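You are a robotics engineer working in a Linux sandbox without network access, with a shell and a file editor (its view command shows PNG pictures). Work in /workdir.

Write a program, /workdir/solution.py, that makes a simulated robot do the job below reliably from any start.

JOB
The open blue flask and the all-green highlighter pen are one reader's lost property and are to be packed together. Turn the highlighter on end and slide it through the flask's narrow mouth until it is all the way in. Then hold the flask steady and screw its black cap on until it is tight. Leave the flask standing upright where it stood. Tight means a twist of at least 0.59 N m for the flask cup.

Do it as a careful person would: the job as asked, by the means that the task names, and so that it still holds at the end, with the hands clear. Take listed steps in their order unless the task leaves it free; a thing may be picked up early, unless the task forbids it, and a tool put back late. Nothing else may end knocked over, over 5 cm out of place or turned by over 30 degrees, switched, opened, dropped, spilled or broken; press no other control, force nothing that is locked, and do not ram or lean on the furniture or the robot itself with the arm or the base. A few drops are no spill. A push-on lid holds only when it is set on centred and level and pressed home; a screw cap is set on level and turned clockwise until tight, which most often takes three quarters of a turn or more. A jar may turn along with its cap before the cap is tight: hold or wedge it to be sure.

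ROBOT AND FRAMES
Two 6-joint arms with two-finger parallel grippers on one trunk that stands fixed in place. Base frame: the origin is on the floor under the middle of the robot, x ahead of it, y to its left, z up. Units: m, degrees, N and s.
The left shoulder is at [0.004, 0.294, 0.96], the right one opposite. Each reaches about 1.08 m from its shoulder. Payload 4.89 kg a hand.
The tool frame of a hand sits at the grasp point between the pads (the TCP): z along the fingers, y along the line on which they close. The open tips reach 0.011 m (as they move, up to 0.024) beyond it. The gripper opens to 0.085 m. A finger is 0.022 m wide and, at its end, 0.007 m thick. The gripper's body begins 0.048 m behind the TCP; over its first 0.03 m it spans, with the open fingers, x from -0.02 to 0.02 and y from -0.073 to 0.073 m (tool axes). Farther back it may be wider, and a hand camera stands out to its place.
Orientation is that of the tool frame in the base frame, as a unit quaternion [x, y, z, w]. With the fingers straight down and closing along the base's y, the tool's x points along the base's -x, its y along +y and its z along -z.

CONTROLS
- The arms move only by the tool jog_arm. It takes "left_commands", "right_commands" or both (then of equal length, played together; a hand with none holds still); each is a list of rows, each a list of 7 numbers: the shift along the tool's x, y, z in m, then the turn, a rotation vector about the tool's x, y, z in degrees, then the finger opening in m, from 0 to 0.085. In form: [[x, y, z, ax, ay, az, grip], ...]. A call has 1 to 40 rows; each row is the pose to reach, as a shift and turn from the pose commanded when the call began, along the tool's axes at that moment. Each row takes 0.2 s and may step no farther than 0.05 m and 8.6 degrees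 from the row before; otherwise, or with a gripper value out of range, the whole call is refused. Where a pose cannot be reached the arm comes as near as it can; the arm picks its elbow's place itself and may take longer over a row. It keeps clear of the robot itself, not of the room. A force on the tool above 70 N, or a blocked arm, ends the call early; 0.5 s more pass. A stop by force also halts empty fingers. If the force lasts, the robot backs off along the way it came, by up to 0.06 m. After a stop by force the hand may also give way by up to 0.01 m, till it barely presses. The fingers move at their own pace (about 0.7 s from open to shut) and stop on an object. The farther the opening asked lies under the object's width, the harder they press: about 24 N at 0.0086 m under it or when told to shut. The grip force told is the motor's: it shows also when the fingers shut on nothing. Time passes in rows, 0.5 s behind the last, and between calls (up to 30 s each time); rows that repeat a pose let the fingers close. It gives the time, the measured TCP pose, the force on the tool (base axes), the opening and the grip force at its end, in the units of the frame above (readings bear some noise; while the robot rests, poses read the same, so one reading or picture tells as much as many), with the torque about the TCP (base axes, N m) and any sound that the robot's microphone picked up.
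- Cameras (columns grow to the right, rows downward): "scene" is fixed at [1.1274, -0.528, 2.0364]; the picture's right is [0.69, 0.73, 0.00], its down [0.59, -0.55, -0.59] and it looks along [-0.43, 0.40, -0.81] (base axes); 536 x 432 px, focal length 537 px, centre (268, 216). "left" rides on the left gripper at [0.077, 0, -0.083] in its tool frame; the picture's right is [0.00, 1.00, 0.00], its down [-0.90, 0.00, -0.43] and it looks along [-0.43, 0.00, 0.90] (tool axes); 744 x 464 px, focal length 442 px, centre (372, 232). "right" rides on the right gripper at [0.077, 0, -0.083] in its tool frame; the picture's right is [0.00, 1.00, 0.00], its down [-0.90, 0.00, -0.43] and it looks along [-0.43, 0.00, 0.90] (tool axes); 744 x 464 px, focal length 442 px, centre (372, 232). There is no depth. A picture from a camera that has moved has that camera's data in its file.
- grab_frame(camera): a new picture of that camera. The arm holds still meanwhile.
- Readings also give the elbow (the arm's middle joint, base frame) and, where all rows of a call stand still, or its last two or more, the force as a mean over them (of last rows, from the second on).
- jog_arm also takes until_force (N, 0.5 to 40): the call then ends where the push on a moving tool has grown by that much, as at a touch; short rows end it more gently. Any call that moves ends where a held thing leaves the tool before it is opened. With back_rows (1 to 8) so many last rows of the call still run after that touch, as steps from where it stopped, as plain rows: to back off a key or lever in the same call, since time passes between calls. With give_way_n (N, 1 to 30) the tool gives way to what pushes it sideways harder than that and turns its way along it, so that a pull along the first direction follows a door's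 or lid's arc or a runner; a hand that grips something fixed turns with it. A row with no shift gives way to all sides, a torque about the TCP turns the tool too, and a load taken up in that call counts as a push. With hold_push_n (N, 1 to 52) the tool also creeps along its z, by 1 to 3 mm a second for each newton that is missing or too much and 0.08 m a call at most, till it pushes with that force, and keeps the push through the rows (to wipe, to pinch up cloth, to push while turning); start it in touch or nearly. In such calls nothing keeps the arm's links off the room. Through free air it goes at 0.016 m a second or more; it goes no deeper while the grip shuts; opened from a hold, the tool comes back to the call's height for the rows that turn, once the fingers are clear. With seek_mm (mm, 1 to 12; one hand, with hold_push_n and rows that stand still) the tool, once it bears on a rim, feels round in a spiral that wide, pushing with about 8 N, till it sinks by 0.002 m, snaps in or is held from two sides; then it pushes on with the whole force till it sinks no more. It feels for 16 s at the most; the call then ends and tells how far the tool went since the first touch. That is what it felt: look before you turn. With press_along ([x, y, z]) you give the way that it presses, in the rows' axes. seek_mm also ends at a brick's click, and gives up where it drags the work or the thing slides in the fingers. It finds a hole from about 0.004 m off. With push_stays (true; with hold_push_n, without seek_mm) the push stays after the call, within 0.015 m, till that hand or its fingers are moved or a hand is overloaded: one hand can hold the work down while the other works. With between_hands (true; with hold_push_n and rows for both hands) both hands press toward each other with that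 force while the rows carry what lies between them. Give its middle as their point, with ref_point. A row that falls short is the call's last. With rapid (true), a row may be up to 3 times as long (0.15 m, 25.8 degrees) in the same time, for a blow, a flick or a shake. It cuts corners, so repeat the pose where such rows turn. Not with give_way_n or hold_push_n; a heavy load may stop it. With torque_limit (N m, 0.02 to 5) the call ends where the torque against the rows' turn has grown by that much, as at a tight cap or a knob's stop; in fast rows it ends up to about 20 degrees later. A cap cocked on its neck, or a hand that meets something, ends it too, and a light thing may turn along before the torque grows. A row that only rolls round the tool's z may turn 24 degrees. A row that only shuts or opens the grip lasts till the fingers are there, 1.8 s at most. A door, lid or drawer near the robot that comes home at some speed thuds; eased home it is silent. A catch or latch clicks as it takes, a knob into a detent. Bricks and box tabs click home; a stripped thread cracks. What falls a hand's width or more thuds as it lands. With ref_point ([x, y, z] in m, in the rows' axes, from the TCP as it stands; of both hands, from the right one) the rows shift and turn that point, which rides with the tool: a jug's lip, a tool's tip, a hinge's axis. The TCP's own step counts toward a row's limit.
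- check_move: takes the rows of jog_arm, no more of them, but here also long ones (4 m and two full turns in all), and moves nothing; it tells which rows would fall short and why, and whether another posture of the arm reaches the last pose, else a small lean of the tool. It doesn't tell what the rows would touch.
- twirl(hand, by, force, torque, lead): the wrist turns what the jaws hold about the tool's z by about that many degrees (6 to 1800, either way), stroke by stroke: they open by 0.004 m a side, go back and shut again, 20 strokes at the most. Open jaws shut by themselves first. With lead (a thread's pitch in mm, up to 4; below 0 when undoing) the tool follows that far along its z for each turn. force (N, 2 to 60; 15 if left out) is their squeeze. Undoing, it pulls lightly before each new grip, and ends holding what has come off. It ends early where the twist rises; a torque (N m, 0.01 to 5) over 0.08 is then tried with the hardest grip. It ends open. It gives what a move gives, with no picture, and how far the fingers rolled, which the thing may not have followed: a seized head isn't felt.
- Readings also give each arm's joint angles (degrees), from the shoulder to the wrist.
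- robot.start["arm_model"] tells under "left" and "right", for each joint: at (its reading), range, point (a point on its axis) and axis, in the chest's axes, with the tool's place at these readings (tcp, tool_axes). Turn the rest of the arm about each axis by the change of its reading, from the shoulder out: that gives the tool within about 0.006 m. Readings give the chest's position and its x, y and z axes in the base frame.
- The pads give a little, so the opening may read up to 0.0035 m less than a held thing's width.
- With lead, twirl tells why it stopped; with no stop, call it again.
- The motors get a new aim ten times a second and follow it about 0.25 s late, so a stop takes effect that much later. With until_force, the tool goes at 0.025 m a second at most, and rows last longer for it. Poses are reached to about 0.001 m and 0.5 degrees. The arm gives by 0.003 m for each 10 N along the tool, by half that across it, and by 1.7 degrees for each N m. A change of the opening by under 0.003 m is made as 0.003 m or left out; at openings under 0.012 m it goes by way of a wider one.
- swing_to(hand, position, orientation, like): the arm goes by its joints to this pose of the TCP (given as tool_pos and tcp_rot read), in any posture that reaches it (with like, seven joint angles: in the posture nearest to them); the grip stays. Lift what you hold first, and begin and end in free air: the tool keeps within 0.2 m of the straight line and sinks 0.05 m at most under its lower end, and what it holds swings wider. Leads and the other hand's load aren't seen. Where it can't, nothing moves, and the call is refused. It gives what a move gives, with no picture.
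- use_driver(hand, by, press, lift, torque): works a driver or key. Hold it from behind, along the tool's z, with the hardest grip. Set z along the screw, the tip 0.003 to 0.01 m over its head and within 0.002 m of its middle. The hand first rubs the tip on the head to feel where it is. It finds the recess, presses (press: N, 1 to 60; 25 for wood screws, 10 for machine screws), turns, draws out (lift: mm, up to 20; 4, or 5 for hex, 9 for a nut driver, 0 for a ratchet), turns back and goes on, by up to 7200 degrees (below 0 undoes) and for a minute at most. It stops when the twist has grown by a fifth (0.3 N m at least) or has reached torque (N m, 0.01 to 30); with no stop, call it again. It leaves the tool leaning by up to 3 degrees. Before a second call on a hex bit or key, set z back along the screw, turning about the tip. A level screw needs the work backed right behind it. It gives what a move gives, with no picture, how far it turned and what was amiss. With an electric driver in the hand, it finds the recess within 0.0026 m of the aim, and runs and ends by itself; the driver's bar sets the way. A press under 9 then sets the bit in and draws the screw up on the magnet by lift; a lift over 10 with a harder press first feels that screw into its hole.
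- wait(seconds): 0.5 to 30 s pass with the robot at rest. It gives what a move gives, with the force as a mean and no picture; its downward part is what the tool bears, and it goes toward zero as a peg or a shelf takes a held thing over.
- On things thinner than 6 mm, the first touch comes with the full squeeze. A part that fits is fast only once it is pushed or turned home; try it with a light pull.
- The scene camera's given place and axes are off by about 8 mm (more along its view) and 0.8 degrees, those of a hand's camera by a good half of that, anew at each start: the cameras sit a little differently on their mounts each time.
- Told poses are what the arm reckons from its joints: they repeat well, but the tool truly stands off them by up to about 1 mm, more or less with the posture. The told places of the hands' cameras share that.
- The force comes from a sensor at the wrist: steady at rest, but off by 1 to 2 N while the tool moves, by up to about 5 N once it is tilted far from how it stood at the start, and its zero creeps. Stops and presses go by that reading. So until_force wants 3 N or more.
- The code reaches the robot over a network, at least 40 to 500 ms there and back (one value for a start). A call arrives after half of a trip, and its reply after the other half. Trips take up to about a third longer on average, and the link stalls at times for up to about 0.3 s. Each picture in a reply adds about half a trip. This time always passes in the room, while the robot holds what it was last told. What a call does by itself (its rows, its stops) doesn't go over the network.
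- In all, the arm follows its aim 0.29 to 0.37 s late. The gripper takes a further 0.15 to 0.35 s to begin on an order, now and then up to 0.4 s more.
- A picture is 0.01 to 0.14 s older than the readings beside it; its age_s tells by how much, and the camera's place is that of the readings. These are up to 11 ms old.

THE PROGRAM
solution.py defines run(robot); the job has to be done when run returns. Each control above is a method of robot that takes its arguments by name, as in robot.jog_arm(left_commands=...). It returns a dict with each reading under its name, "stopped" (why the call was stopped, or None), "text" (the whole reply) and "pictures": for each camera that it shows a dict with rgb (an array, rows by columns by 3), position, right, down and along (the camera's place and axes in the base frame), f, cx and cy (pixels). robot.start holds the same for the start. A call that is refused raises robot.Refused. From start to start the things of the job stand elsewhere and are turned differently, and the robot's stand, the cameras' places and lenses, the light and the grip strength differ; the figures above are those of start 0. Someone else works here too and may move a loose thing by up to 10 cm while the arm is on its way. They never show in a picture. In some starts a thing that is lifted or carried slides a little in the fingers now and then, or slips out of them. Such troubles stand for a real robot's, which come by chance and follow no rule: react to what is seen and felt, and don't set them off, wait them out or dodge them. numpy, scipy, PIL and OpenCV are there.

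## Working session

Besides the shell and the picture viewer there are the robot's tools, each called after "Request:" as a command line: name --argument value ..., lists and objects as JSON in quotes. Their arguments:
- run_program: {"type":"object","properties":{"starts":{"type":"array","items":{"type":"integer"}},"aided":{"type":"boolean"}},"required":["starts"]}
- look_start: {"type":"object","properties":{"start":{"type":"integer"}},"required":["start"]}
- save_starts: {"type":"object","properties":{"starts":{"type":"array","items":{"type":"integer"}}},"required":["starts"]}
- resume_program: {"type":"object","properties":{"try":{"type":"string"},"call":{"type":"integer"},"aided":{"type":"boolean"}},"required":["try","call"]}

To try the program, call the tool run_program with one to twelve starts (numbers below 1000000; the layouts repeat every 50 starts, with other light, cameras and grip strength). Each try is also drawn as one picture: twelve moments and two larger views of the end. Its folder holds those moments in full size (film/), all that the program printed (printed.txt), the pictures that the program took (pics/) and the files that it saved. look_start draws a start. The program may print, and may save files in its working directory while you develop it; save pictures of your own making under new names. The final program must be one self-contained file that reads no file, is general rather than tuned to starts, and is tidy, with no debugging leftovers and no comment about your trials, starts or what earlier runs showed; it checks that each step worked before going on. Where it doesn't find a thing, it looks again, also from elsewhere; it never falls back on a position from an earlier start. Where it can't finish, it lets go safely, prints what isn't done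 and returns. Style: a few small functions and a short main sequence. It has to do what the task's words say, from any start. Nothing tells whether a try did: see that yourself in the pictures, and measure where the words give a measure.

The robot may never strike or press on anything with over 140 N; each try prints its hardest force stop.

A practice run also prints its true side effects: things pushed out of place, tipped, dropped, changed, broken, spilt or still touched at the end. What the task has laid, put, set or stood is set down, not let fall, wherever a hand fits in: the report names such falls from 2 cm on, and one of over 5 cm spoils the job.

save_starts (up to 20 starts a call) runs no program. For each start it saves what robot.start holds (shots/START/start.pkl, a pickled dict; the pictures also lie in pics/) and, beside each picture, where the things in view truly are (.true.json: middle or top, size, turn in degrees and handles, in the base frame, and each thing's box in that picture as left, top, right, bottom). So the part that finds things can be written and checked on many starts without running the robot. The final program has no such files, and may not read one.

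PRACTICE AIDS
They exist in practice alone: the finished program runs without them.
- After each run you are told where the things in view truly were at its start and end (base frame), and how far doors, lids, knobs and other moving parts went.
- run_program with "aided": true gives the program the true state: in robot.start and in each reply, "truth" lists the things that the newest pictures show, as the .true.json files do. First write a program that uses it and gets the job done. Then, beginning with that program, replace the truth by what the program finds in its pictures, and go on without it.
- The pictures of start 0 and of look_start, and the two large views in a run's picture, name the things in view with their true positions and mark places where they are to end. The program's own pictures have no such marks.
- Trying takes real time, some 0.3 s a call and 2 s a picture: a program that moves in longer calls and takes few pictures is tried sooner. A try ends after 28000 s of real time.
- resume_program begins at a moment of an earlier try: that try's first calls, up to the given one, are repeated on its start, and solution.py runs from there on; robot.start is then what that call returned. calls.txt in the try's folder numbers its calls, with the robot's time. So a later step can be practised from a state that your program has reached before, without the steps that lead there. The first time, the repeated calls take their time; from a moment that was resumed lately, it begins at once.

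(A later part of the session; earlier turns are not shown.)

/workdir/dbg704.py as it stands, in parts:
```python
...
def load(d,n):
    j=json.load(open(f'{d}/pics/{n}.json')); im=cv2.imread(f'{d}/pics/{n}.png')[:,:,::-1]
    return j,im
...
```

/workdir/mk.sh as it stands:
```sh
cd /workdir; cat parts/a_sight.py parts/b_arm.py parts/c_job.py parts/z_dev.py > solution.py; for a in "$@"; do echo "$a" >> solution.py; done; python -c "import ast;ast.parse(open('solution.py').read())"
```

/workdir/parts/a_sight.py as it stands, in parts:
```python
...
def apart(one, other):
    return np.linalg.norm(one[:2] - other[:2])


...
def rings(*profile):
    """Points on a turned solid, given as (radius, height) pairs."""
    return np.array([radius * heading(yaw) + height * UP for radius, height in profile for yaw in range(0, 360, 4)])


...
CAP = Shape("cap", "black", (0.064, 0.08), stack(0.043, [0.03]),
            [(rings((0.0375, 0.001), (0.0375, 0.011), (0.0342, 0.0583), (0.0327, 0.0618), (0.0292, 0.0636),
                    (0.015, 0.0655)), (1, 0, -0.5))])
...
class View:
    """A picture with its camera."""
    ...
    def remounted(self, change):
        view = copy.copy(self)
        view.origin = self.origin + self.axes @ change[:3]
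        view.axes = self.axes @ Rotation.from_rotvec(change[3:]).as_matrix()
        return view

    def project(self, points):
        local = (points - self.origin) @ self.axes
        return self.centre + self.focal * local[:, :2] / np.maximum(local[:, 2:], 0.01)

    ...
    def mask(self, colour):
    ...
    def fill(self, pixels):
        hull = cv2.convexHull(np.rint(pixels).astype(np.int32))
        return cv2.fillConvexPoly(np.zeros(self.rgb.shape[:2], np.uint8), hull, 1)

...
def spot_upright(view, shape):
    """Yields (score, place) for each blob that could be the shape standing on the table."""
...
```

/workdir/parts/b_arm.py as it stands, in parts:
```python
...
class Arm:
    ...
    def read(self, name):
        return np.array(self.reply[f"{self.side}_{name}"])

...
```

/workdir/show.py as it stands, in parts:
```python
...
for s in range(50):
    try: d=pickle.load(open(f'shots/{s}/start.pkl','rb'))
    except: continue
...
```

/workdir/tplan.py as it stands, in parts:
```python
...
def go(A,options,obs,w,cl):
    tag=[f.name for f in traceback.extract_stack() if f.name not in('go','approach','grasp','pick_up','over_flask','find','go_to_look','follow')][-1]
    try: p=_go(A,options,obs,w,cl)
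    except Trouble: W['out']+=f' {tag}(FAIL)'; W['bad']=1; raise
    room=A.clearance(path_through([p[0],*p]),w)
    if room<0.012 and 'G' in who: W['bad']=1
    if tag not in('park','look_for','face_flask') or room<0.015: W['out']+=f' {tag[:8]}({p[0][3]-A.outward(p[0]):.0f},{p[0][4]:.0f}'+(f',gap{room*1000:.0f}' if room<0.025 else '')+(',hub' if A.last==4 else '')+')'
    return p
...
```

View /workdir/s708.png

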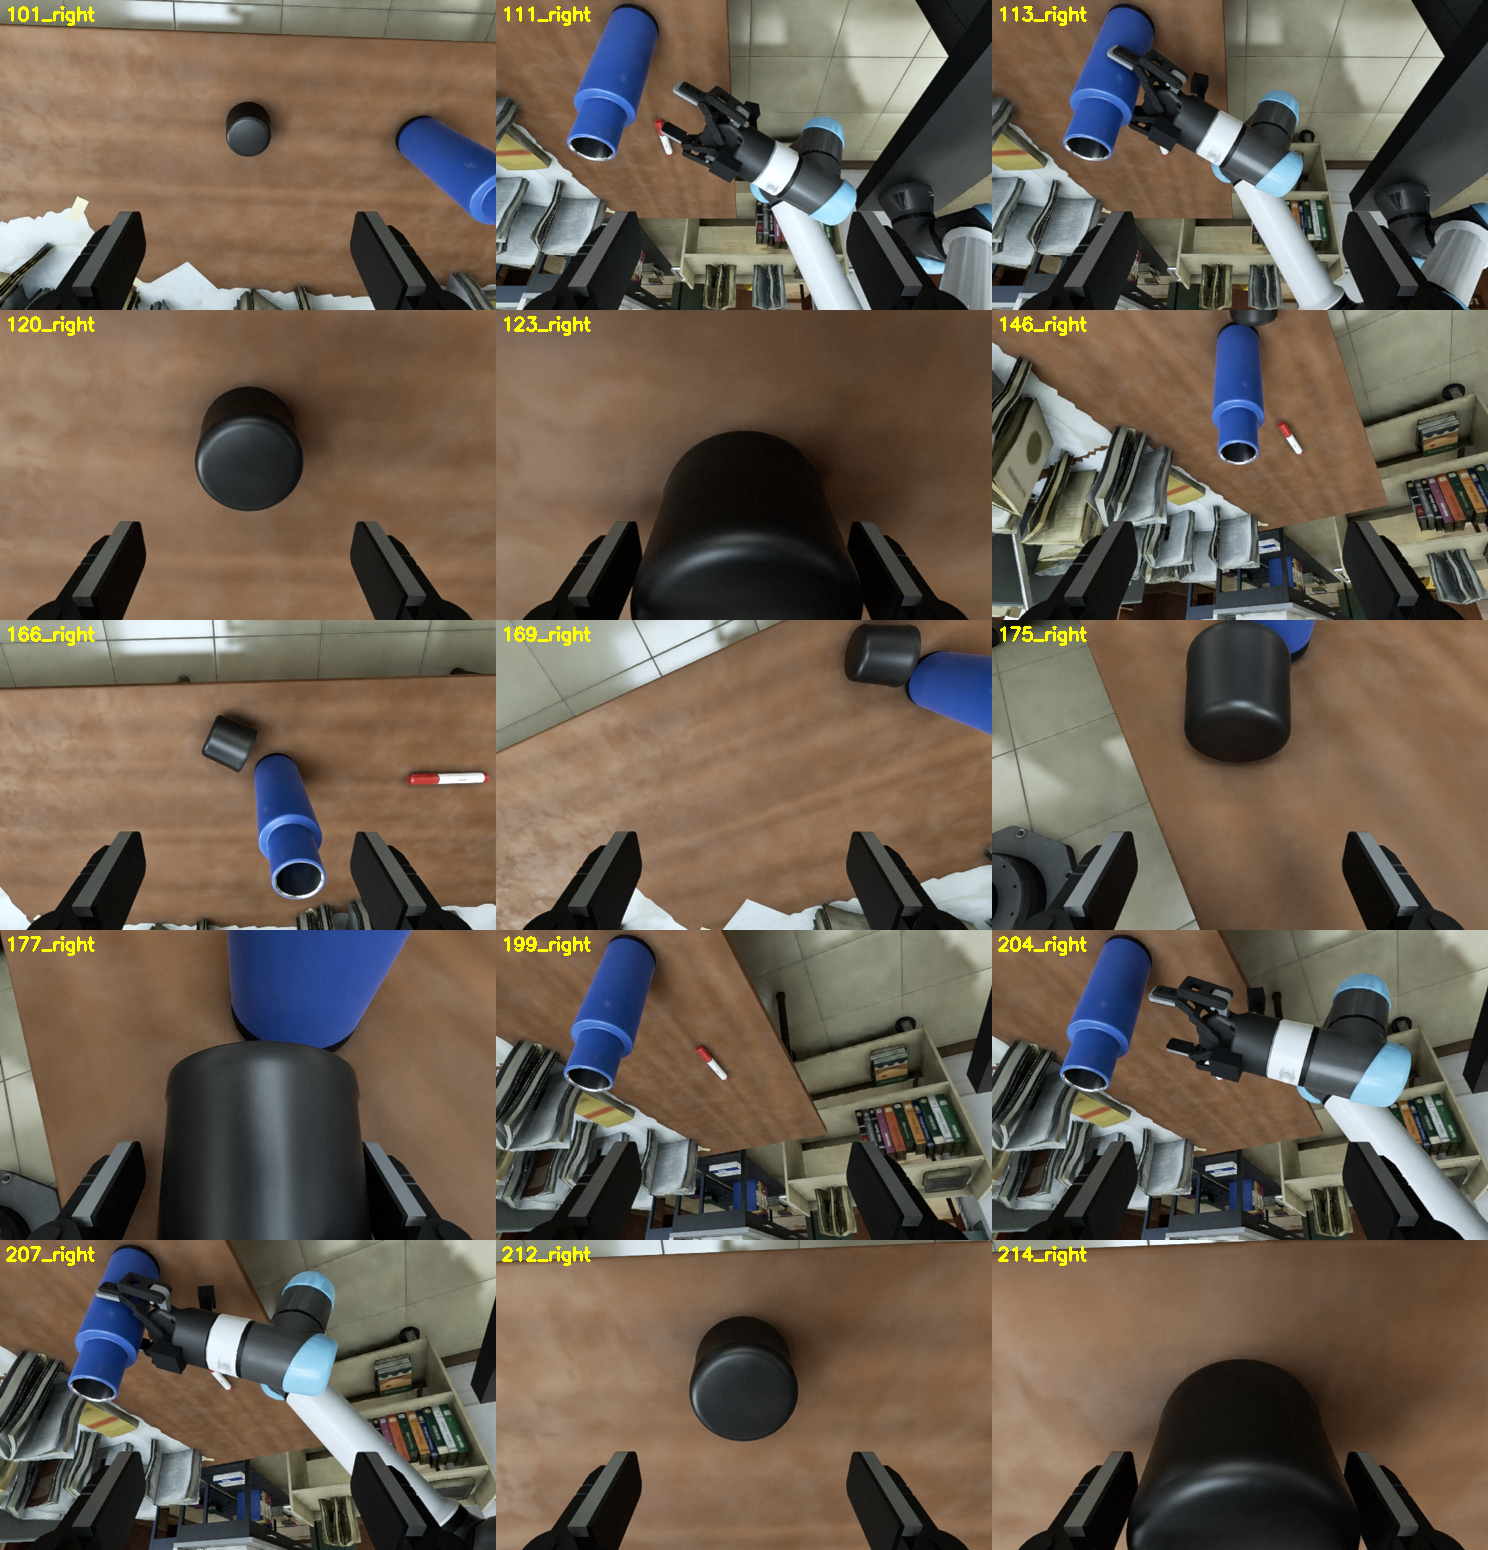

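```bash
cd /workdir && sh mk.sh && echo built
```

```text
built
```

Request:
run_program --starts '[708]' --aided true

```text
start 708: the program ran to its end; ended at 854 s after 425 calls; force stops 0; side effects: none; picture: runs/047_start708/film.png
truly, at the start (base frame, m): highlighter middle [0.683, 0.377, 0.758], turned -106.0 degrees; vacuum flask middle [0.734, -0.106, 0.876], turned 135.0 degrees
truly, at the end (base frame, m): highlighter middle [0.747, -0.113, 0.819], turned 169.0 degrees; vacuum flask middle [0.734, -0.107, 0.876], turned 134.0 degrees
Trouble: stopped in row 11 (right hand): the held thing left the tool
Trouble: stopped in row 13 (right hand): the held thing left the tool
Trouble: the cap is not to be seen
Trouble: the cap is not to be seen
Trouble: the cap is not to be seen
Trouble: the cap is not to be seen
Trouble: the cap is not to be seen
Not done: setting the cap on; screwing the cap tight
```

```bash
cd /workdir && grep -v "measure" runs/047_start708/notes.txt | cut -c1-220 | sed -n 20,140p
```

```text
[35|77] hang [ 4.2659 -1.8878 -6.047 ] [-1.4252 -1.8323  0.    ] 0.8083
[38|85] unmoved flask 0.6271 [-0.  0.  0.  0.  0.]
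[39|88] HEARD thud
[39|88]   T MOVED highlighter [ 0.746 -0.113  0.819] yaw 156.0 tilt 83 from [ 0.732 -0.106  1.018] L [0.7126, -0.0918, 1.0256] R [0.7342, -0.3106, 1.2013]
[44|100] go left park [0.42 0.5  1.18 0.   0.  ]
[48|109] go right go_to_look [ 0.63  -0.408  1.139  1.23   0.   ]
[51|115] go right go_to_look [ 0.551 -0.284  1.172 90.    30.   ]
[56|126] go left approach [  0.651  -0.072   0.911 -23.031  70.   ]
[59|132] unmoved flask 0.6312 [-0.  0.  0.  0.  0.]
[60|135] grasp flask 0.0728
[64|145] go right approach [ 0.718 -0.402  0.892  1.608  0.   ]
[67|152] unmoved cap 0.2583 [-0.0002  0.0002  0.      0.      0.    ]
[68|155]   T held flask cup [-0.4726 -0.8131  1.2023] tilt 0 pitch 0.5 z 0.783
[68|155] grasp cap 0.0734
[71|161] STOP stopped in row 11 (right hand): the held thing left the tool; the commanded
[71|161] HEARD thud
[71|161]   T MOVED flask cup [ 0.724 -0.419  0.787] yaw -125.0 tilt 2 from [ 0.72  -0.4    0.843] L [0.7299, -0.1057, 0.8802] R [0.7239, -0.3851, 1.1]
[71|161] TROUBLE stopped in row 11 (right hand): the held thing left the tool
[72|163]   T MOVED flask cup [ 0.725 -0.424  0.783] yaw -125.0 tilt 0 from [ 0.724 -0.419  0.787] L [0.7299, -0.1053, 0.8801] R [0.7237, -0.3844, 1.1697]
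[77|175] go right park [ 0.42 -0.5   1.18  0.    0.  ]
[83|192] go left park [0.42 0.5  1.18 0.   0.  ]
[86|198] go right go_to_look [ 0.632 -0.284  1.2   60.    30.   ]
[87|198] cap_is_on 0.4417 [ 0.7335 -0.108   0.75    0.      0.    ] 0.1994 [ 0.0637 -0.1295  0.    ] 0.0333
[89|203] go right go_to_look [ 0.53  -0.107  1.2    0.    30.   ]
[90|203] cap_is_on 0.4583 [ 0.7333 -0.1083  0.75    0.      0.    ] 0.2034 [0.2472 0.3965 0.    ] 0.0917
[92|209] go right go_to_look [  0.805  -0.37    1.138 105.     45.   ]
[93|209] cap_is_on 0.5125 [ 0.7335 -0.1064  0.75    0.      0.    ] 0.1958 [0.3865 0.0728 0.    ] 0.0583
[95|215] go right go_to_look [ 0.658 -0.142  1.232 24.901  0.   ]
[98|220] go right go_to_look [  0.643  -0.367   1.139 -23.282   0.   ]
[101|226] go right go_to_look [ 0.494 -0.191  1.172 65.    30.   ]
[106|237] go left approach [  0.652  -0.073   0.911 -23.074  70.   ]
[109|243] unmoved flask 0.5562 [-0.0001 -0.      0.      0.      0.    ]
[110|246] grasp flask 0.0728
[113|255]   T MOVED vacuum flask [ 0.734 -0.108  0.877] yaw 134.0 tilt 0 from [ 0.734 -0.106  0.876] L [0.7297, -0.1065, 0.8802] R [0.7224, -0.4238, 0.891]
[113|255] go right approach [ 0.722 -0.425  0.892 -0.426  0.   ]
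[116|262] unmoved cap 0.2833 [-0.      0.0004  0.      0.      0.    ]
[117|265]   T held flask cup [-0.695   0.2946  1.6032] tilt 0 pitch 0.1 z 0.783
[117|265] grasp cap 0.0728
[120|271] STOP stopped in row 13 (right hand): the held thing left the tool; the commanded
[120|271] HEARD thud
[120|271]   T MOVED flask cup [ 0.667 -0.186  0.801] yaw 168.0 tilt 146 from [ 0.724 -0.423  0.843] L [0.7298, -0.1064, 0.8802] R [0.7429, -0.3358, 1.1001]
[120|271] TROUBLE stopped in row 13 (right hand): the held thing left the tool
[121|273]   T MOVED flask cup [ 0.673 -0.157  0.783] yaw -159.0 tilt 180 from [ 0.667 -0.186  0.801] L [0.7298, -0.1063, 0.8802] R [0.7426, -0.3357, 1.1701]
[126|286] go right park [ 0.42 -0.5   1.18  0.    0.  ]
[132|303] go left park [0.42 0.5  1.18 0.   0.  ]
[135|310] go right go_to_look [ 0.567 -0.225  1.2   35.    30.   ]
[136|310] cap_is_on 0.3625 [ 0.7349 -0.108   0.75    0.      0.    ] 0.203 [-0.2757  0.0726  0.    ] 0.1167
[138|314] go right go_to_look [  0.549  -0.022   1.2   -25.     30.   ]
[139|314] cap_is_on 0.4375 [ 0.7346 -0.1088  0.75    0.      0.    ] 0.2037 [-0.3329  0.0079  0.    ] 0.125
[141|321] go right go_to_look [ 0.752 -0.312  1.2   95.    30.   ]
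[142|321] cap_is_on 0.4167 [ 0.734  -0.1081  0.75    0.      0.    ] 0.1941 [ 0.3534 -0.6498  0.    ] 0.2167
[144|327] go right go_to_look [ 0.651 -0.108  1.232 -0.174  0.   ]
[147|333] go right go_to_look [ 0.648 -0.459  1.139 24.659  0.   ]
[150|337] go right go_to_look [ 0.617 -0.221  1.139 48.135  0.   ]
[153|343] go right park [ 0.42 -0.5   1.18  0.    0.  ]
[156|349] go right go_to_look [ 0.63  -0.186  1.139 50.554  0.   ]
[159|353] go right go_to_look [ 0.754 -0.301  1.109 37.609  0.   ]
[162|358] go right go_to_look [ 0.737 -0.662  1.109  8.163  0.   ]
[165|365] go right go_to_look [ 0.366 -0.314  1.109 50.278  0.   ]
[168|370] go right go_to_look [ 0.621 -0.214  1.139 48.517  0.   ]
[171|376] go right go_to_look [ 0.337 -0.639  1.109 -7.574  0.   ]
[175|386] go right go_to_look [ 0.725 -0.028  1.058 61.87  20.   ]
[178|391] go right go_to_look [ 0.409  0.067  1.109 82.724  0.   ]
[179|391] TROUBLE the cap is not to be seen
[184|403] go right park [ 0.42 -0.5   1.18  0.    0.  ]
[189|413] go left park [0.42 0.5  1.18 0.   0.  ]
[192|420] go right go_to_look [ 0.717 -0.312  1.2   85.    30.   ]
[193|420] cap_is_on 0.4083 [ 0.7339 -0.1082  0.75    0.      0.    ] 0.1938 [0.3212 0.4349 0.    ] 0.2167
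[195|424] go right go_to_look [ 0.549 -0.195  1.2   25.    30.   ]
[196|424] cap_is_on 0.3917 [ 0.7335 -0.1089  0.75    0.      0.    ] 0.2046 [-0.0667 -0.1547  0.    ] 0.15
[199|430] go right go_to_look [ 0.578 -0.332  1.138 55.    45.   ]
[200|430] cap_is_on 0.4333 [ 0.7344 -0.1074  0.75    0.      0.    ] 0.1912 [0.3784 0.3829 0.    ] 0.2833
[202|434] go right go_to_look [ 0.68  -0.172  1.232 49.801  0.   ]
[205|440] go right go_to_look [  0.671  -0.359   1.139 -50.341   0.   ]
[208|445] go right park [ 0.42 -0.5   1.18  0.    0.  ]
[211|451] go right go_to_look [  0.607  -0.087   1.139 -24.446   0.   ]
[214|456] go right go_to_look [  0.753  -0.199   1.109 -37.391   0.   ]
[217|461] go right go_to_look [  0.787  -0.573   1.109 -66.837   0.   ]
[221|469] go right go_to_look [  0.344  -0.215   1.109 -24.722   0.   ]
[224|474] go right go_to_look [  0.409  -0.567   1.109 -82.574   0.   ]
[228|484] go right go_to_look [  0.624   0.196   1.058 -13.13   20.   ]
[231|489] go right go_to_look [0.337 0.139 1.109 7.724 0.   ]
[232|489] TROUBLE the cap is not to be seen
[237|501] go right park [ 0.42 -0.5   1.18  0.    0.  ]
[242|511] go left park [0.42 0.5  1.18 0.   0.  ]
[245|518] go right go_to_look [ 0.533 -0.144  1.2   10.    30.   ]
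[246|518] cap_is_on 0.4125 [ 0.7342 -0.1088  0.75    0.      0.    ] 0.2043 [0.1299 0.1913 0.    ] 0.1333
[248|523] go right go_to_look [  0.603   0.048   1.2   -50.     30.   ]
[249|523] cap_is_on 0.45 [ 0.7348 -0.1089  0.75    0.      0.    ] 0.2029 [-0.2921  0.1747  0.    ] 0.1083
[251|529] go right go_to_look [ 0.665 -0.3    1.2   70.    30.   ]
[252|529] cap_is_on 0.3958 [ 0.7338 -0.1083  0.75    0.      0.    ] 0.2047 [-0.0767 -0.1997  0.    ] 0.1667
[254|535] go right go_to_look [  0.659  -0.072   1.232 -25.189   0.   ]
[257|541] go right go_to_look [ 0.64  -0.423  1.139 -0.341  0.   ]
[260|546] go right go_to_look [ 0.596 -0.191  1.139 23.125  0.   ]
[263|551] go right park [ 0.42 -0.5   1.18  0.    0.  ]
[266|557] go right go_to_look [ 0.61  -0.158  1.139 25.472  0.   ]
[269|561] go right go_to_look [ 0.738 -0.268  1.109 12.609  0.   ]
[272|566] go right go_to_look [  0.74   -0.626   1.109 -16.837   0.   ]
[275|573] go right go_to_look [ 0.344 -0.286  1.109 25.278  0.   ]
[278|578] go right go_to_look [ 0.599 -0.185  1.139 23.512  0.   ]
[281|584] go right go_to_look [  0.349  -0.605   1.109 -32.574   0.   ]
[285|593] go right go_to_look [ 0.659  0.029  1.058 36.87  20.   ]
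[288|598] go right go_to_look [ 0.375  0.079  1.109 57.724  0.   ]
[289|598] TROUBLE the cap is not to be seen
[294|610] go right park [ 0.42 -0.5   1.18  0.    0.  ]
[299|620] go left park [0.42 0.5  1.18 0.   0.  ]
[302|626] go right go_to_look [ 0.632 -0.286  1.2   60.    30.   ]
[303|626] cap_is_on 0.3792 [ 0.7338 -0.1088  0.75    0.      0.    ] 0.1979 [ 0.0721 -0.2339  0.    ] 0.05
[305|631] go right go_to_look [ 0.53  -0.109  1.2    0.    30.   ]
[306|631] cap_is_on 0.4083 [ 0.7341 -0.1087  0.75    0.      0.    ] 0.1958 [-0.5118 -0.4696  0.    ] 0.2
[308|637] go right go_to_look [  0.805  -0.372   1.138 105.     45.   ]
[309|637] cap_is_on 0.4833 [ 0.7334 -0.1062  0.75    0.      0.    ] 0.1916 [0.466  0.7602 0.    ] 0.1583
[311|643] go right go_to_look [ 0.659 -0.144  1.232 24.777  0.   ]
[314|648] go right go_to_look [  0.648  -0.388   1.139 -25.341   0.   ]
[317|652] go right park [ 0.42 -0.5   1.18  0.    0.  ]
[320|658] go right go_to_look [ 0.602 -0.123  1.139  0.475  0.   ]
[323|662] go right go_to_look [  0.738  -0.232   1.109 -12.391   0.   ]
[326|668] go right go_to_look [  0.758  -0.594   1.109 -41.837   0.   ]
[330|676] go right go_to_look [ 0.336 -0.25   1.109  0.278  0.   ]
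[333|681] go right go_to_look [ 0.592 -0.152  1.139 -1.65   0.   ]
[336|687] go right go_to_look [  0.375  -0.579   1.109 -57.574   0.   ]
```

View /workdir/runs/047_start708/film.png

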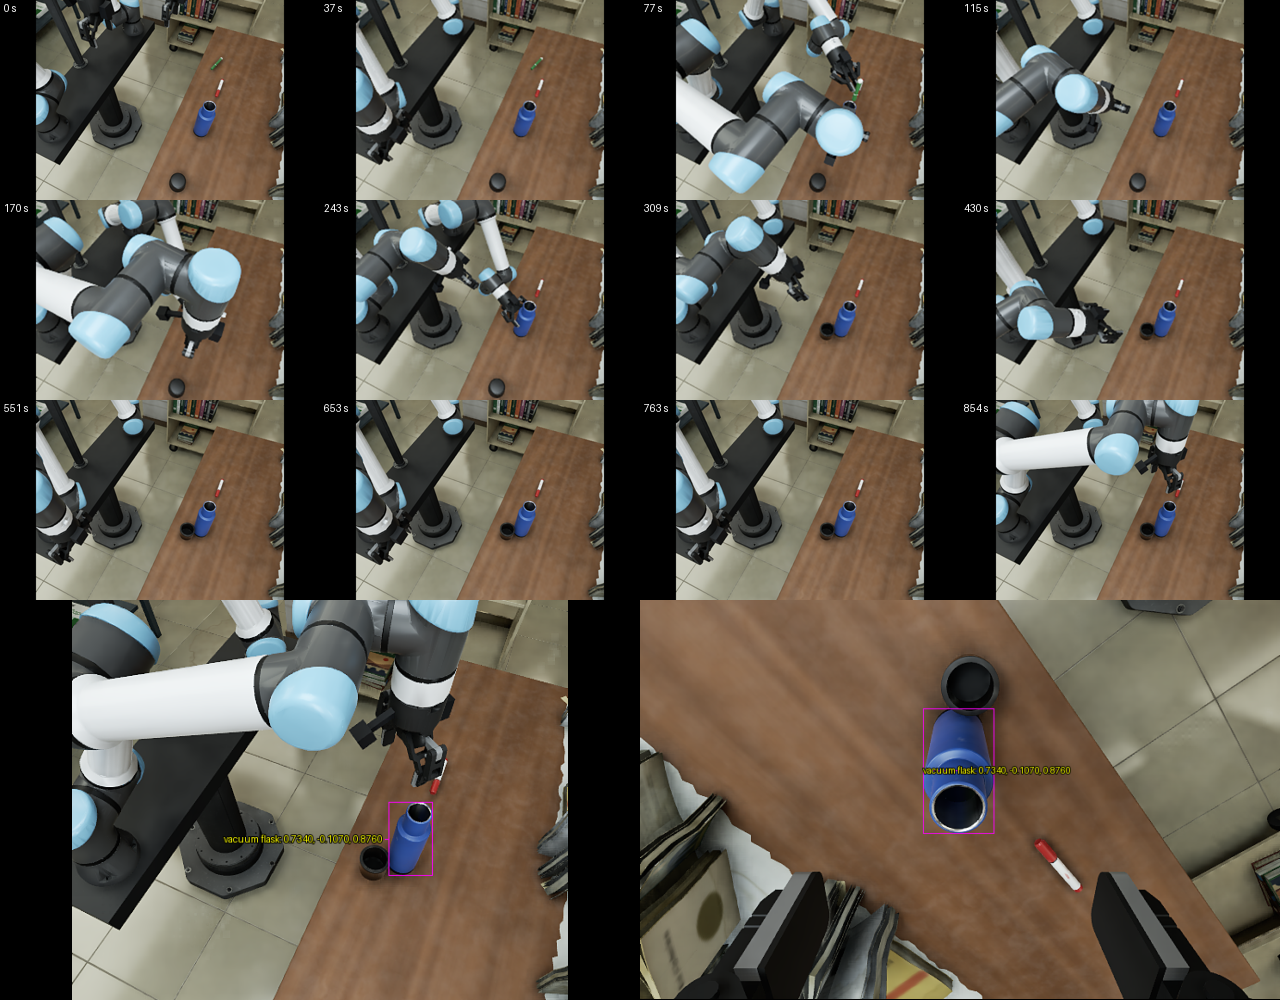

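```bash
cd /workdir && for d in runs/*; do n=$(grep -c "left the tool" $d/printed.txt 2>/dev/null); if [ "${n:-0}" -gt 0 ]; then echo "$d L=$(grep -c 'left hand): the held' $d/printed.txt) R=$(grep -c 'right hand): the held' $d/printed.txt) $(tail -1 $d/printed.txt | cut -c1-40)"; fi; done; ls runs | wc -l
python - <<'E'
import pickle,glob,numpy as np,os
for f in sorted(glob.glob('runs/04[2-7]*/log.pkl')):
    try: L=pickle.load(open(f,'rb'))
    except Exception as e: print(f,e); continue
    out=[]
    for e in L:
        r=e['reply']
        if 'line_cap_up' in e['tag']: out.append(('capF',r.get('right_finger_force'),r.get('right_width'),r.get('right_wrist_force')))
        if 'pen_stray' in e['tag']: out.append(('penF',r.get('left_finger_force')))
    print(f[5:-8],out[:3])
E
```

```text
runs/034_start241 L=0 R=1 Done: the highlighter is in the flask an
runs/035_start246 L=1 R=0 Done: the highlighter is in the flask an
runs/035_start303 L=1 R=0 Not done: putting the highlighter in the
runs/035_start320 L=1 R=0 Done: the highlighter is in the flask an
runs/039_start303 L=0 R=1 Done: the highlighter is in the flask an
runs/040_start442 L=1 R=0 Done: the highlighter is in the flask an
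runs/041_start466 L=0 R=2 Done: the highlighter is in the flask an
runs/042_start502 L=1 R=0 Done: the highlighter is in the flask an
runs/042_start508 L=0 R=1 Not done: setting the cap on; screwing t
runs/042_start510 L=0 R=1 Not done: setting the cap on; screwing t
runs/042_start519 L=4 R=0 Done: the highlighter is in the flask an
runs/042_start521 L=1 R=1 Done: the highlighter is in the flask an
runs/043_start602 L=2 R=0 Done: the highlighter is in the flask an
runs/043_start617 L=2 R=0 Done: the highlighter is in the flask an
runs/044_start523 L=1 R=0 Done: the highlighter is in the flask an
runs/044_start526 L=1 R=0 Done: the highlighter is in the flask an
runs/044_start527 L=1 R=0 Done: the highlighter is in the flask an
runs/044_start534 L=1 R=0 Done: the highlighter is in the flask an
runs/044_start630 L=2 R=0 Done: the highlighter is in the flask an
runs/045_start543 L=1 R=0 Done: the highlighter is in the flask an
runs/045_start545 L=0 R=1 Done: the highlighter is in the flask an
runs/046_start704 L=1 R=0 Not done: setting the cap on; screwing t
runs/046_start708 L=0 R=7 Not done: setting the cap on; screwing t
runs/047_start708 L=0 R=2 Not done: setting the cap on; screwing t
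207
042_start500 [('penF', 26.1), ('capF', 25.5, 0.0732, [-0.1, 0.2, -0.5])]
042_start501 [('penF', 36.8), ('capF', 36.8, 0.0733, [-0.3, -0.2, -0.8])]
042_start502 [('penF', 43.8), ('capF', 44.3, 0.0736, [0.3, 0.1, -0.1])]
042_start506 [('penF', 30.8), ('capF', 30.9, 0.0735, [0.0, 0.2, 0.1])]
042_start509 [('penF', 36.6), ('capF', 34.7, 0.0729, [0.1, 0.0, 1.6])]
042_start515 [('penF', 43.6), ('capF', 43.1, 0.0724, [-0.5, 0.3, 0.0])]
042_start517 [('penF', 36.0), ('capF', 35.2, 0.0737, [0.7, -0.8, -0.9])]
042_start518 [('penF', 36.9), ('capF', 36.2, 0.0724, [0.5, 0.4, -0.1])]
042_start521 [('penF', 24.2), ('capF', 22.9, 0.0728, [0.4, 0.4, -0.7])]
043_start601 [('penF', 45.4)]
043_start602 [('penF', 29.4)]
043_start613 [('penF', 42.4)]
043_start617 [('penF', 22.9)]
043_start620 [('penF', 32.6)]
043_start625 [('penF', 29.5)]
043_start635 [('penF', 24.9)]
043_start637 [('penF', 39.7)]
043_start646 [('penF', 23.0)]
044_start516 [('penF', 30.9), ('capF', 29.2, 0.0727, [1.1, 0.2, -0.7])]
044_start523 [('capF', 23.1, 0.0718, [-0.5, -0.3, 0.0])]
044_start526 [('penF', 26.3), ('capF', 23.0, 0.0725, [-0.2, -0.6, -0.6])]
044_start527 [('penF', 31.6), ('capF', 28.3, 0.0721, [-1.5, 0.8, -0.4])]
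044_start528 [('penF', 41.6), ('capF', 41.6, 0.0733, [-0.6, -0.3, -1.5])]
044_start531 [('penF', 43.9), ('capF', 43.2, 0.0724, [0.3, 0.0, -0.2])]
044_start532 [('penF', 42.8), ('capF', 42.7, 0.0736, [0.2, -0.8, -0.2])]
044_start534 [('penF', 34.7), ('capF', 34.8, 0.0725, [-0.4, -0.3, -1.4])]
044_start538 [('penF', 27.0), ('capF', 26.2, 0.072, [0.1, -1.0, 0.1])]
044_start540 [('penF', 36.6), ('capF', 36.6, 0.0736, [-0.1, -0.2, -0.2])]
044_start630 [('penF', 24.7), ('capF', 22.5, 0.072, [1.6, -0.3, -1.3])]
045_start524 [('penF', 23.9), ('capF', 23.4, 0.0731, [-0.2, -0.7, -0.9])]
045_start535 [('capF', 24.7, 0.0729, [-1.3, -1.1, 0.7])]
045_start537 [('capF', 38.5, 0.0724, [0.3, -0.7, -0.2])]
045_start541 [('penF', 37.9), ('capF', 37.0, 0.0724, [-0.4, -0.7, -0.6])]
045_start543 [('penF', 33.8), ('capF', 33.7, 0.0725, [0.9, 0.0, -1.3])]
045_start544 [('penF', 36.6), ('capF', 37.3, 0.0727, [-0.7, 0.3, -1.4])]
045_start547 [('penF', 36.4), ('capF', 36.4, 0.0736, [0.9, 0.3, 1.5])]
045_start548 [('penF', 21.7), ('capF', 21.7, 0.0731, [-0.1, 0.7, 0.4])]
045_start549 [('penF', 22.0), ('capF', 21.6, 0.0728, [0.1, 0.5, 0.7])]
045_start567 [('capF', 38.7, 0.0735, [-0.6, 1.0, -0.7])]
045_start588 [('penF', 40.8), ('capF', 40.5, 0.0724, [0.0, 0.2, -0.9])]
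047_start708 [('penF', 42.7)]
```

```bash
cd /workdir && grep "measure cap" runs/047_start708/notes.txt | cut -c1-150 | head -30; cat tcap.py | head -60; nproc; free -g | head -2; python - <<'E'
import pickle,json
L=pickle.load(open('/workdir/runs/047_start708/log.pkl','rb'))
print(len(L)); 
for e in L[22:30]: print(e['tag'],e['cam'],[ (t['name'],t['centre']) for t in e['truth'] if 'cup' in t['name']])
print([t for t in L[0]['truth']][:3])
E
ls shots/ | tr '\n' ' '; ls shots/0 shots/0/pics
```

```text
[49|109] measure cap [ 0.7192 -0.4015  0.75    0.      0.    ] 0.95
[65|145] measure cap [ 0.7198 -0.4002  0.75    0.      0.    ] 0.8417
[99|220] measure cap [ 0.724  -0.4249  0.75    0.      0.    ] 0.95
[114|255] measure cap [ 0.7242 -0.424   0.75    0.      0.    ] 0.85
[148|333] measure cap [  0.6727  -0.1582   0.75     0.     180.    ] 0.7625
[258|541] measure cap [  0.6728  -0.1583   0.75     0.     180.    ] 0.7542
[370|753] measure cap [  0.6728  -0.1582   0.75     0.     180.    ] 0.7792
import pickle,glob,sys,numpy as np
from multiprocessing import Pool
np.set_printoptions(precision=2,suppress=True,linewidth=200)
def note(*a): pass
exec(open('parts/a_sight.py').read())
def one(d):
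    out=[]
    for l in pickle.load(open(d+'/log.pkl','rb')):
        T={t['name']:t for t in l['truth'] or []}
        if l['cam']!='right' or 'flask cup' not in T or not ('stand_cap' in l['tag'] or 'search' in l['tag'] or 'see_again' in l['tag']): continue
        v=View(l['pic']).remounted(l['mount']); t=T['flask cup']; c=np.array(t['centre'])
        if c[2]>0.79 or np.abs(v.project(c[None])[0]-v.centre).max()>200 or np.linalg.norm(v.origin-c)>0.52: continue
        for rough in spot([v],CAP)[:1]:
            lies=[(0, 0), (0, 180), *((yaw, 90) for yaw in range(0, 360, 30))]
            r=sorted((refine(v,CAP,np.r_[rough[:3],lie]) for lie in lies),key=lambda h:-h[0])
            s,p=r[0]; other=[h for h in r if h[1][4]!=p[4] or (p[4]==90 and np.cos(np.radians(h[1][3]-p[3]))<0.9)][0]
            out.append(f"{d[5:]} {l['tag'].split()[0]} tilt {t['tilt']} yaw {t['yaw']} -> {p[3:]} {s:.2f} err {(p[:2]-c[:2])*1000} other {other[1][3:]} {other[0]:.2f}")
    return out
with Pool(4) as p:
    for o in p.map(one,sorted(sum((glob.glob(f'runs/{a}*') for a in sys.argv[1:]),[]))):
        for x in o: print(x)
2
               total        used        free      shared  buff/cache   available
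Mem:               3           0           2           0           1           3
103
102 cap_flask/hold_flask/see_again right []
107 grasp/approach/see_again right [('flask cup', [0.725, -0.424, 0.783])]
109 hold_flask/grasp/check_unmoved right [('flask cup', [0.725, -0.424, 0.783])]
114 grasp/approach/see_again right [('flask cup', [0.725, -0.424, 0.783])]
116 pick_up/grasp/check_unmoved right [('flask cup', [0.725, -0.424, 0.783])]
136 succeeds/take_stock/cap_gap right [('flask cup', [0.673, -0.157, 0.783])]
139 succeeds/take_stock/cap_gap right []
142 succeeds/take_stock/cap_gap right []
[{'name': 'highlighter', 'centre': [0.683, 0.377, 0.758], 'size': [0.122, 0.017, 0.017], 'yaw': -106.0, 'tilt': 0, 'foot_top_z': [0.75, 0.767]}, {'name': 'vacuum flask', 'centre': [0.734, -0.106, 0.876], 'size': [0.076, 0.076, 0.253], 'yaw': 135.0, 'tilt': 0, 'foot_top_z': [0.75, 1.003]}]
0 1 10 11 12 13 14 15 16 17 18 19 2 20 21 22 23 24 25 26 27 28 29 3 30 31 32 33 34 35 36 37 38 39 4 40 41 42 43 44 45 46 47 48 49 5 6 7 8 9 shots/0:
pics
start.pkl

shots/0/pics:
000_left.json
000_left.png
000_left.true.json
000_right.json
000_right.png
000_right.true.json
000_scene.json
000_scene.png
000_scene.true.json
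```

```bash
cd /workdir && cat > mkset.py <<'E'
import pickle,glob,json,cv2,numpy as np,os
def note(*a): pass
exec(open('parts/a_sight.py').read())
out=[]
def add(name,pic,mount,c,tilt,flask):
    v=View(pic).remounted(mount); c=np.array(c)
    if c[2]>0.795 or c[2]<0.77 or (c-v.origin)@v.axes[:,2]<0.17: return
    px=v.project(rings((0.04,-0.033),(0.04,0.033))+c); h,w=v.rgb.shape[:2]
    if px.min()<3 or px[:,0].max()>w-3 or px[:,1].max()>h-3: return
    p={k:pic[k] for k in ('position','right','down','along','f','cx','cy')}
    out.append(dict(name=name,pic=p,png=cv2.imencode('.png',np.asarray(pic['rgb']))[1],mount=mount,c=c,tilt=tilt,flask=flask))
for f in sorted(glob.glob('runs/*/log.pkl')):
    try: L=pickle.load(open(f,'rb'))
    except Exception: continue
    for l in L:
        T={t['name']:t for t in l.get('truth') or []}
        if 'flask cup' not in T or not any(k in l['tag'] for k in ('look_for','leads')) and not ('see_again' in l['tag'] and np.linalg.norm(np.array(l['pic']['position'])-T['flask cup']['centre'])<0.26): continue
        m=l.get('mount'); m=m if (m is not None and l['cam']=='right') else np.zeros(6)
        add(f[5:-8]+' '+l['tag'].split()[0]+' '+l['cam'],l['pic'],m,T['flask cup']['centre'],T['flask cup'].get('tilt'),T.get('vacuum flask',{}).get('centre'))
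for d in sorted(glob.glob('shots/*')):
    S=pickle.load(open(d+'/start.pkl','rb'))
    for cam,pic in S['pictures'].items():
        tj=json.load(open(f'{d}/pics/000_{cam}.true.json')); tj=tj if isinstance(tj,list) else tj.get('things',tj)
        T={t['name']:t for t in tj}
        if 'flask cup' in T: add(d+' 0 '+cam,pic,np.zeros(6),T['flask cup']['centre'],0,T.get('vacuum flask',{}).get('centre'))
for f in sorted(glob.glob('runs/046_start704/pics/*.png')):
    j=json.load(open(f[:-4]+'.json')); j['rgb']=cv2.imread(f)[:,:,::-1]
    add('046_704 '+os.path.basename(f)[:-4].replace('_',' '),j,np.zeros(6),[0.32,-0.25,0.783],0,[0.326,-0.147,0.876])
pickle.dump(out,open('capset.pkl','wb')); print(len(out))
E
time python mkset.py; ls -la capset.pkl; df -h /workdir | tail -1
```

```text
268
-rw-r--r-- 1 agent agent 114021285 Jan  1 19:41 capset.pkl
/dev/vda        252G  5.2G   76G   7% /
real	0m9.210s
user	0m6.271s
sys	0m2.382s
```

```bash
cd /workdir && cat > tspot.py <<'E'
import pickle,sys,cv2,numpy as np,time
from multiprocessing import Pool
cv2.setNumThreads(1)
def note(*a): pass
exec(open(sys.argv[1]).read())
D=pickle.load(open('capset.pkl','rb'))
CASTS={'plain':(1,1,1),'cold':(0.93,1,1.08),'warm':(1.08,1,0.9)}
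use=sys.argv[2:] or ['plain']
def view(e,g):
    p=dict(e['pic']); p['rgb']=np.clip(cv2.imdecode(e['png'],1)*np.array(g),0,255); return View(p).remounted(e['mount'])
def one(a):
    i,k=a; e=D[i]; v=view(e,CASTS[k]); t=time.process_time()
    hits=sorted(spot_upright(v,CAP),key=lambda h:-h[0]); t=time.process_time()-t
    tol=0.05 if e['name'].endswith('scene') else 0.025
    good=[s for s,p in hits if apart(p,e['c'])<tol]; bad=[s for s,p in hits if apart(p,e['c'])>0.08]
    return i,k,max(good,default=0),max(bad,default=0),t
if __name__=='__main__':
    with Pool(2) as p: R=p.map(one,[(i,k) for k in use for i in range(len(D))])
    for k in use:
        r=[x for x in R if x[1]==k]; g=np.array([x[2] for x in r]); b=np.array([x[3] for x in r])
        print(k,'n',len(r),'missed',(g<=0.45).sum(),'outranked',((g>0.45)&(b>g)).sum(),'false>0.45',(b>0.45).sum(),'p5 %.2f p10 %.2f med %.2f'%tuple(np.percentile(g,[5,10,50])),'t %.2f max %.2f'%(np.mean([x[4] for x in r]),max(x[4] for x in r)))
        if k==use[0]:
            for x in r:
                if x[2]<=0.55 or x[3]>x[2]: print('  ',x[0],D[x[0]]['name'],'tilt',D[x[0]]['tilt'],'good %.2f bad %.2f'%x[2:4],'gap %.3f'%apart(D[x[0]]['c'],np.array(D[x[0]]['flask'])) if D[x[0]]['flask'] else '')
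E
time python tspot.py parts/a_sight.py plain cold warm
```

```text
plain n 268 missed 45 outranked 3 false>0.45 103 p5 0.20 p10 0.35 med 0.93 t 0.07 max 0.15
   13 016_start5 56 right tilt 0 good 0.47 bad 0.28 gap 0.103
   44 027_start7 64 left tilt 0 good 0.00 bad 0.38 gap 0.161
   57 028_start10 143 right tilt 0 good 0.62 bad 0.63 gap 0.484
   91 035_start305 54 right tilt 0 good 0.43 bad 0.26 gap 0.103
   97 035_start311 48 left tilt 0 good 0.00 bad 0.31 gap 0.275
   118 039_start303 121 right tilt 0 good 0.52 bad 0.72 gap 0.192
   125 040_start405 54 right tilt 0 good 0.18 bad 0.16 gap 0.103
   134 040_start429 49 right tilt 0 good 0.48 bad 0.18 gap 0.103
   135 040_start429 54 right tilt 0 good 0.30 bad 0.68 gap 0.103
   197 045_start524 81 right tilt 0 good 0.31 bad 0.12 gap 0.112
   205 045_start541 64 right tilt 0 good 0.60 bad 0.66 gap 0.185
   225 047_start708 151 right tilt 180 good 0.39 bad 0.11 gap 0.079
   226 047_start708 157 right tilt 180 good 0.42 bad 0.09 gap 0.079
   227 047_start708 160 right tilt 180 good 0.36 bad 0.00 gap 0.079
   228 047_start708 169 right tilt 180 good 0.41 bad 0.12 gap 0.079
   229 047_start708 212 right tilt 180 good 0.20 bad 0.19 gap 0.079
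   230 047_start708 261 right tilt 180 good 0.35 bad 0.07 gap 0.079
   231 047_start708 267 right tilt 180 good 0.29 bad 0.08 gap 0.079
   232 047_start708 270 right tilt 180 good 0.34 bad 0.12 gap 0.079
   233 047_start708 279 right tilt 180 good 0.33 bad 0.06 gap 0.079
   234 047_start708 321 right tilt 180 good 0.26 bad 0.07 gap 0.079
   235 047_start708 334 right tilt 180 good 0.30 bad 0.09 gap 0.079
   236 047_start708 373 right tilt 180 good 0.36 bad 0.12 gap 0.079
   237 047_start708 379 right tilt 180 good 0.20 bad 0.09 gap 0.079
   238 047_start708 382 right tilt 180 good 0.42 bad 0.00 gap 0.079
   239 047_start708 391 right tilt 180 good 0.41 bad 0.11 gap 0.079
   240 046_704 000 right tilt 0 good 0.00 bad 0.09 gap 0.103
   241 046_704 000 scene tilt 0 good 0.37 bad 0.15 gap 0.103
   242 046_704 006 right tilt 0 good 0.37 bad 0.19 gap 0.103
   243 046_704 018 right tilt 0 good 0.00 bad 0.30 gap 0.103
   244 046_704 056 right tilt 0 good 0.42 bad 0.20 gap 0.103
   245 046_704 100 scene tilt 0 good 0.29 bad 0.11 gap 0.103
   246 046_704 106 right tilt 0 good 0.00 bad 0.43 gap 0.103
   247 046_704 137 right tilt 0 good 0.42 bad 0.21 gap 0.103
   248 046_704 140 scene tilt 0 good 0.21 bad 0.10 gap 0.103
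   249 046_704 146 right tilt 0 good 0.00 bad 0.14 gap 0.103
   250 046_704 177 right tilt 0 good 0.35 bad 0.14 gap 0.103
   251 046_704 180 scene tilt 0 good 0.36 bad 0.11 gap 0.103
   252 046_704 186 right tilt 0 good 0.54 bad 0.18 gap 0.103
   253 046_704 189 right tilt 0 good 0.32 bad 0.11 gap 0.103
   254 046_704 219 right tilt 0 good 0.46 bad 0.08 gap 0.103
   255 046_704 222 scene tilt 0 good 0.17 bad 0.11 gap 0.103
   256 046_704 228 right tilt 0 good 0.00 bad 0.13 gap 0.103
   257 046_704 257 right tilt 0 good 0.31 bad 0.07 gap 0.103
   258 046_704 260 scene tilt 0 good 0.21 bad 0.11 gap 0.103
   259 046_704 266 right tilt 0 good 0.00 bad 0.45 gap 0.103
   260 046_704 294 right tilt 0 good 0.38 bad 0.17 gap 0.103
   261 046_704 297 scene tilt 0 good 0.32 bad 0.11 gap 0.103
   262 046_704 303 right tilt 0 good 0.00 bad 0.15 gap 0.103
   263 046_704 332 right tilt 0 good 0.36 bad 0.10 gap 0.103
   264 046_704 335 scene tilt 0 good 0.19 bad 0.11 gap 0.103
   266 046_704 344 right tilt 0 good 0.45 bad 0.11 gap 0.103
   267 046_704 373 right tilt 0 good 0.46 bad 0.07 gap 0.103
cold n 268 missed 104 outranked 10 false>0.45 96 p5 0.00 p10 0.00 med 0.64 t 0.08 max 0.27
warm n 268 missed 22 outranked 1 false>0.45 112 p5 0.34 p10 0.47 med 0.96 t 0.07 max 0.19
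real	0m35.055s
user	1m6.577s
sys	0m1.968s
```

```bash
cd /workdir && cat > thue.py <<'E'
import pickle,cv2,numpy as np
np.set_printoptions(precision=2,suppress=True,linewidth=200)
def note(*a): pass
exec(open('parts/a_sight.py').read())
D=pickle.load(open('capset.pkl','rb'))
rows=[]
for e in D:
    p=dict(e['pic']); p['rgb']=cv2.imdecode(e['png'],1); v=View(p).remounted(e['mount'])
    rgb=v.rgb+4; w=v.mask('wood')>0
    if not w.any(): continue
    wood=np.median(rgb[w],0)
    sil=v.fill(v.project(rings((0.033,-0.03),(0.03,0.028))+e['c']))>0
    near=cv2.dilate(v.fill(v.project(rings((0.042,-0.035),(0.04,0.035))+e['c'])),np.ones((3,3)))
    band=(cv2.dilate(near,np.ones((9,9)))>near)&(v.mask('blue')==0)
    hue=np.log(rgb[...,0]/rgb[...,2]); wh=np.log(wood[0]/wood[2])
    rows.append([wood[0],wood[0]/wood[1],wood[0]/wood[2],*np.percentile(hue[sil]/wh,[5,50,80,95]),*np.percentile(hue[band]/wh,[10,50]),*np.percentile(rgb[sil][:,0]/wood[0],[50,90]),*np.percentile(rgb[band][:,0]/wood[0],[10,50])])
rows=np.array(rows)
print('level r/g r/b | cap hue p5 p50 p80 p95 | band hue p10 p50 | cap lum 50 90 | band lum 10 50')
for q in (0,2,10,50,90,98,100): print(q,np.percentile(rows,q,axis=0))
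E
python thue.py
```

```text
level r/g r/b | cap hue p5 p50 p80 p95 | band hue p10 p50 | cap lum 50 90 | band lum 10 50
0 [80.48  1.19  1.43 -2.07 -0.65 -0.48 -0.33  0.19  0.59  0.06  0.3   0.17  0.2 ]
2 [92.25  1.22  1.45 -0.78 -0.54 -0.42 -0.16  0.41  0.8   0.12  0.41  0.18  0.74]
10 [106.34   1.25   1.51  -0.59  -0.47  -0.22   0.12   0.73   0.88   0.25   0.46   0.41   0.78]
50 [131.43   1.31   1.68  -0.26  -0.11   0.28   0.97   0.86   0.96   0.35   0.57   0.55   0.87]
90 [152.36   1.39   1.92   0.02   0.18   0.83   1.35   0.91   1.01   0.44   0.79   0.68   0.94]
98 [163.57   1.45   2.06   0.13   0.42   1.07   1.55   0.94   1.05   0.57   1.05   0.76   1.01]
100 [193.89   1.5    2.21   0.2    0.65   1.38   1.85   0.96   1.07   0.73   1.5    0.83   1.11]
```

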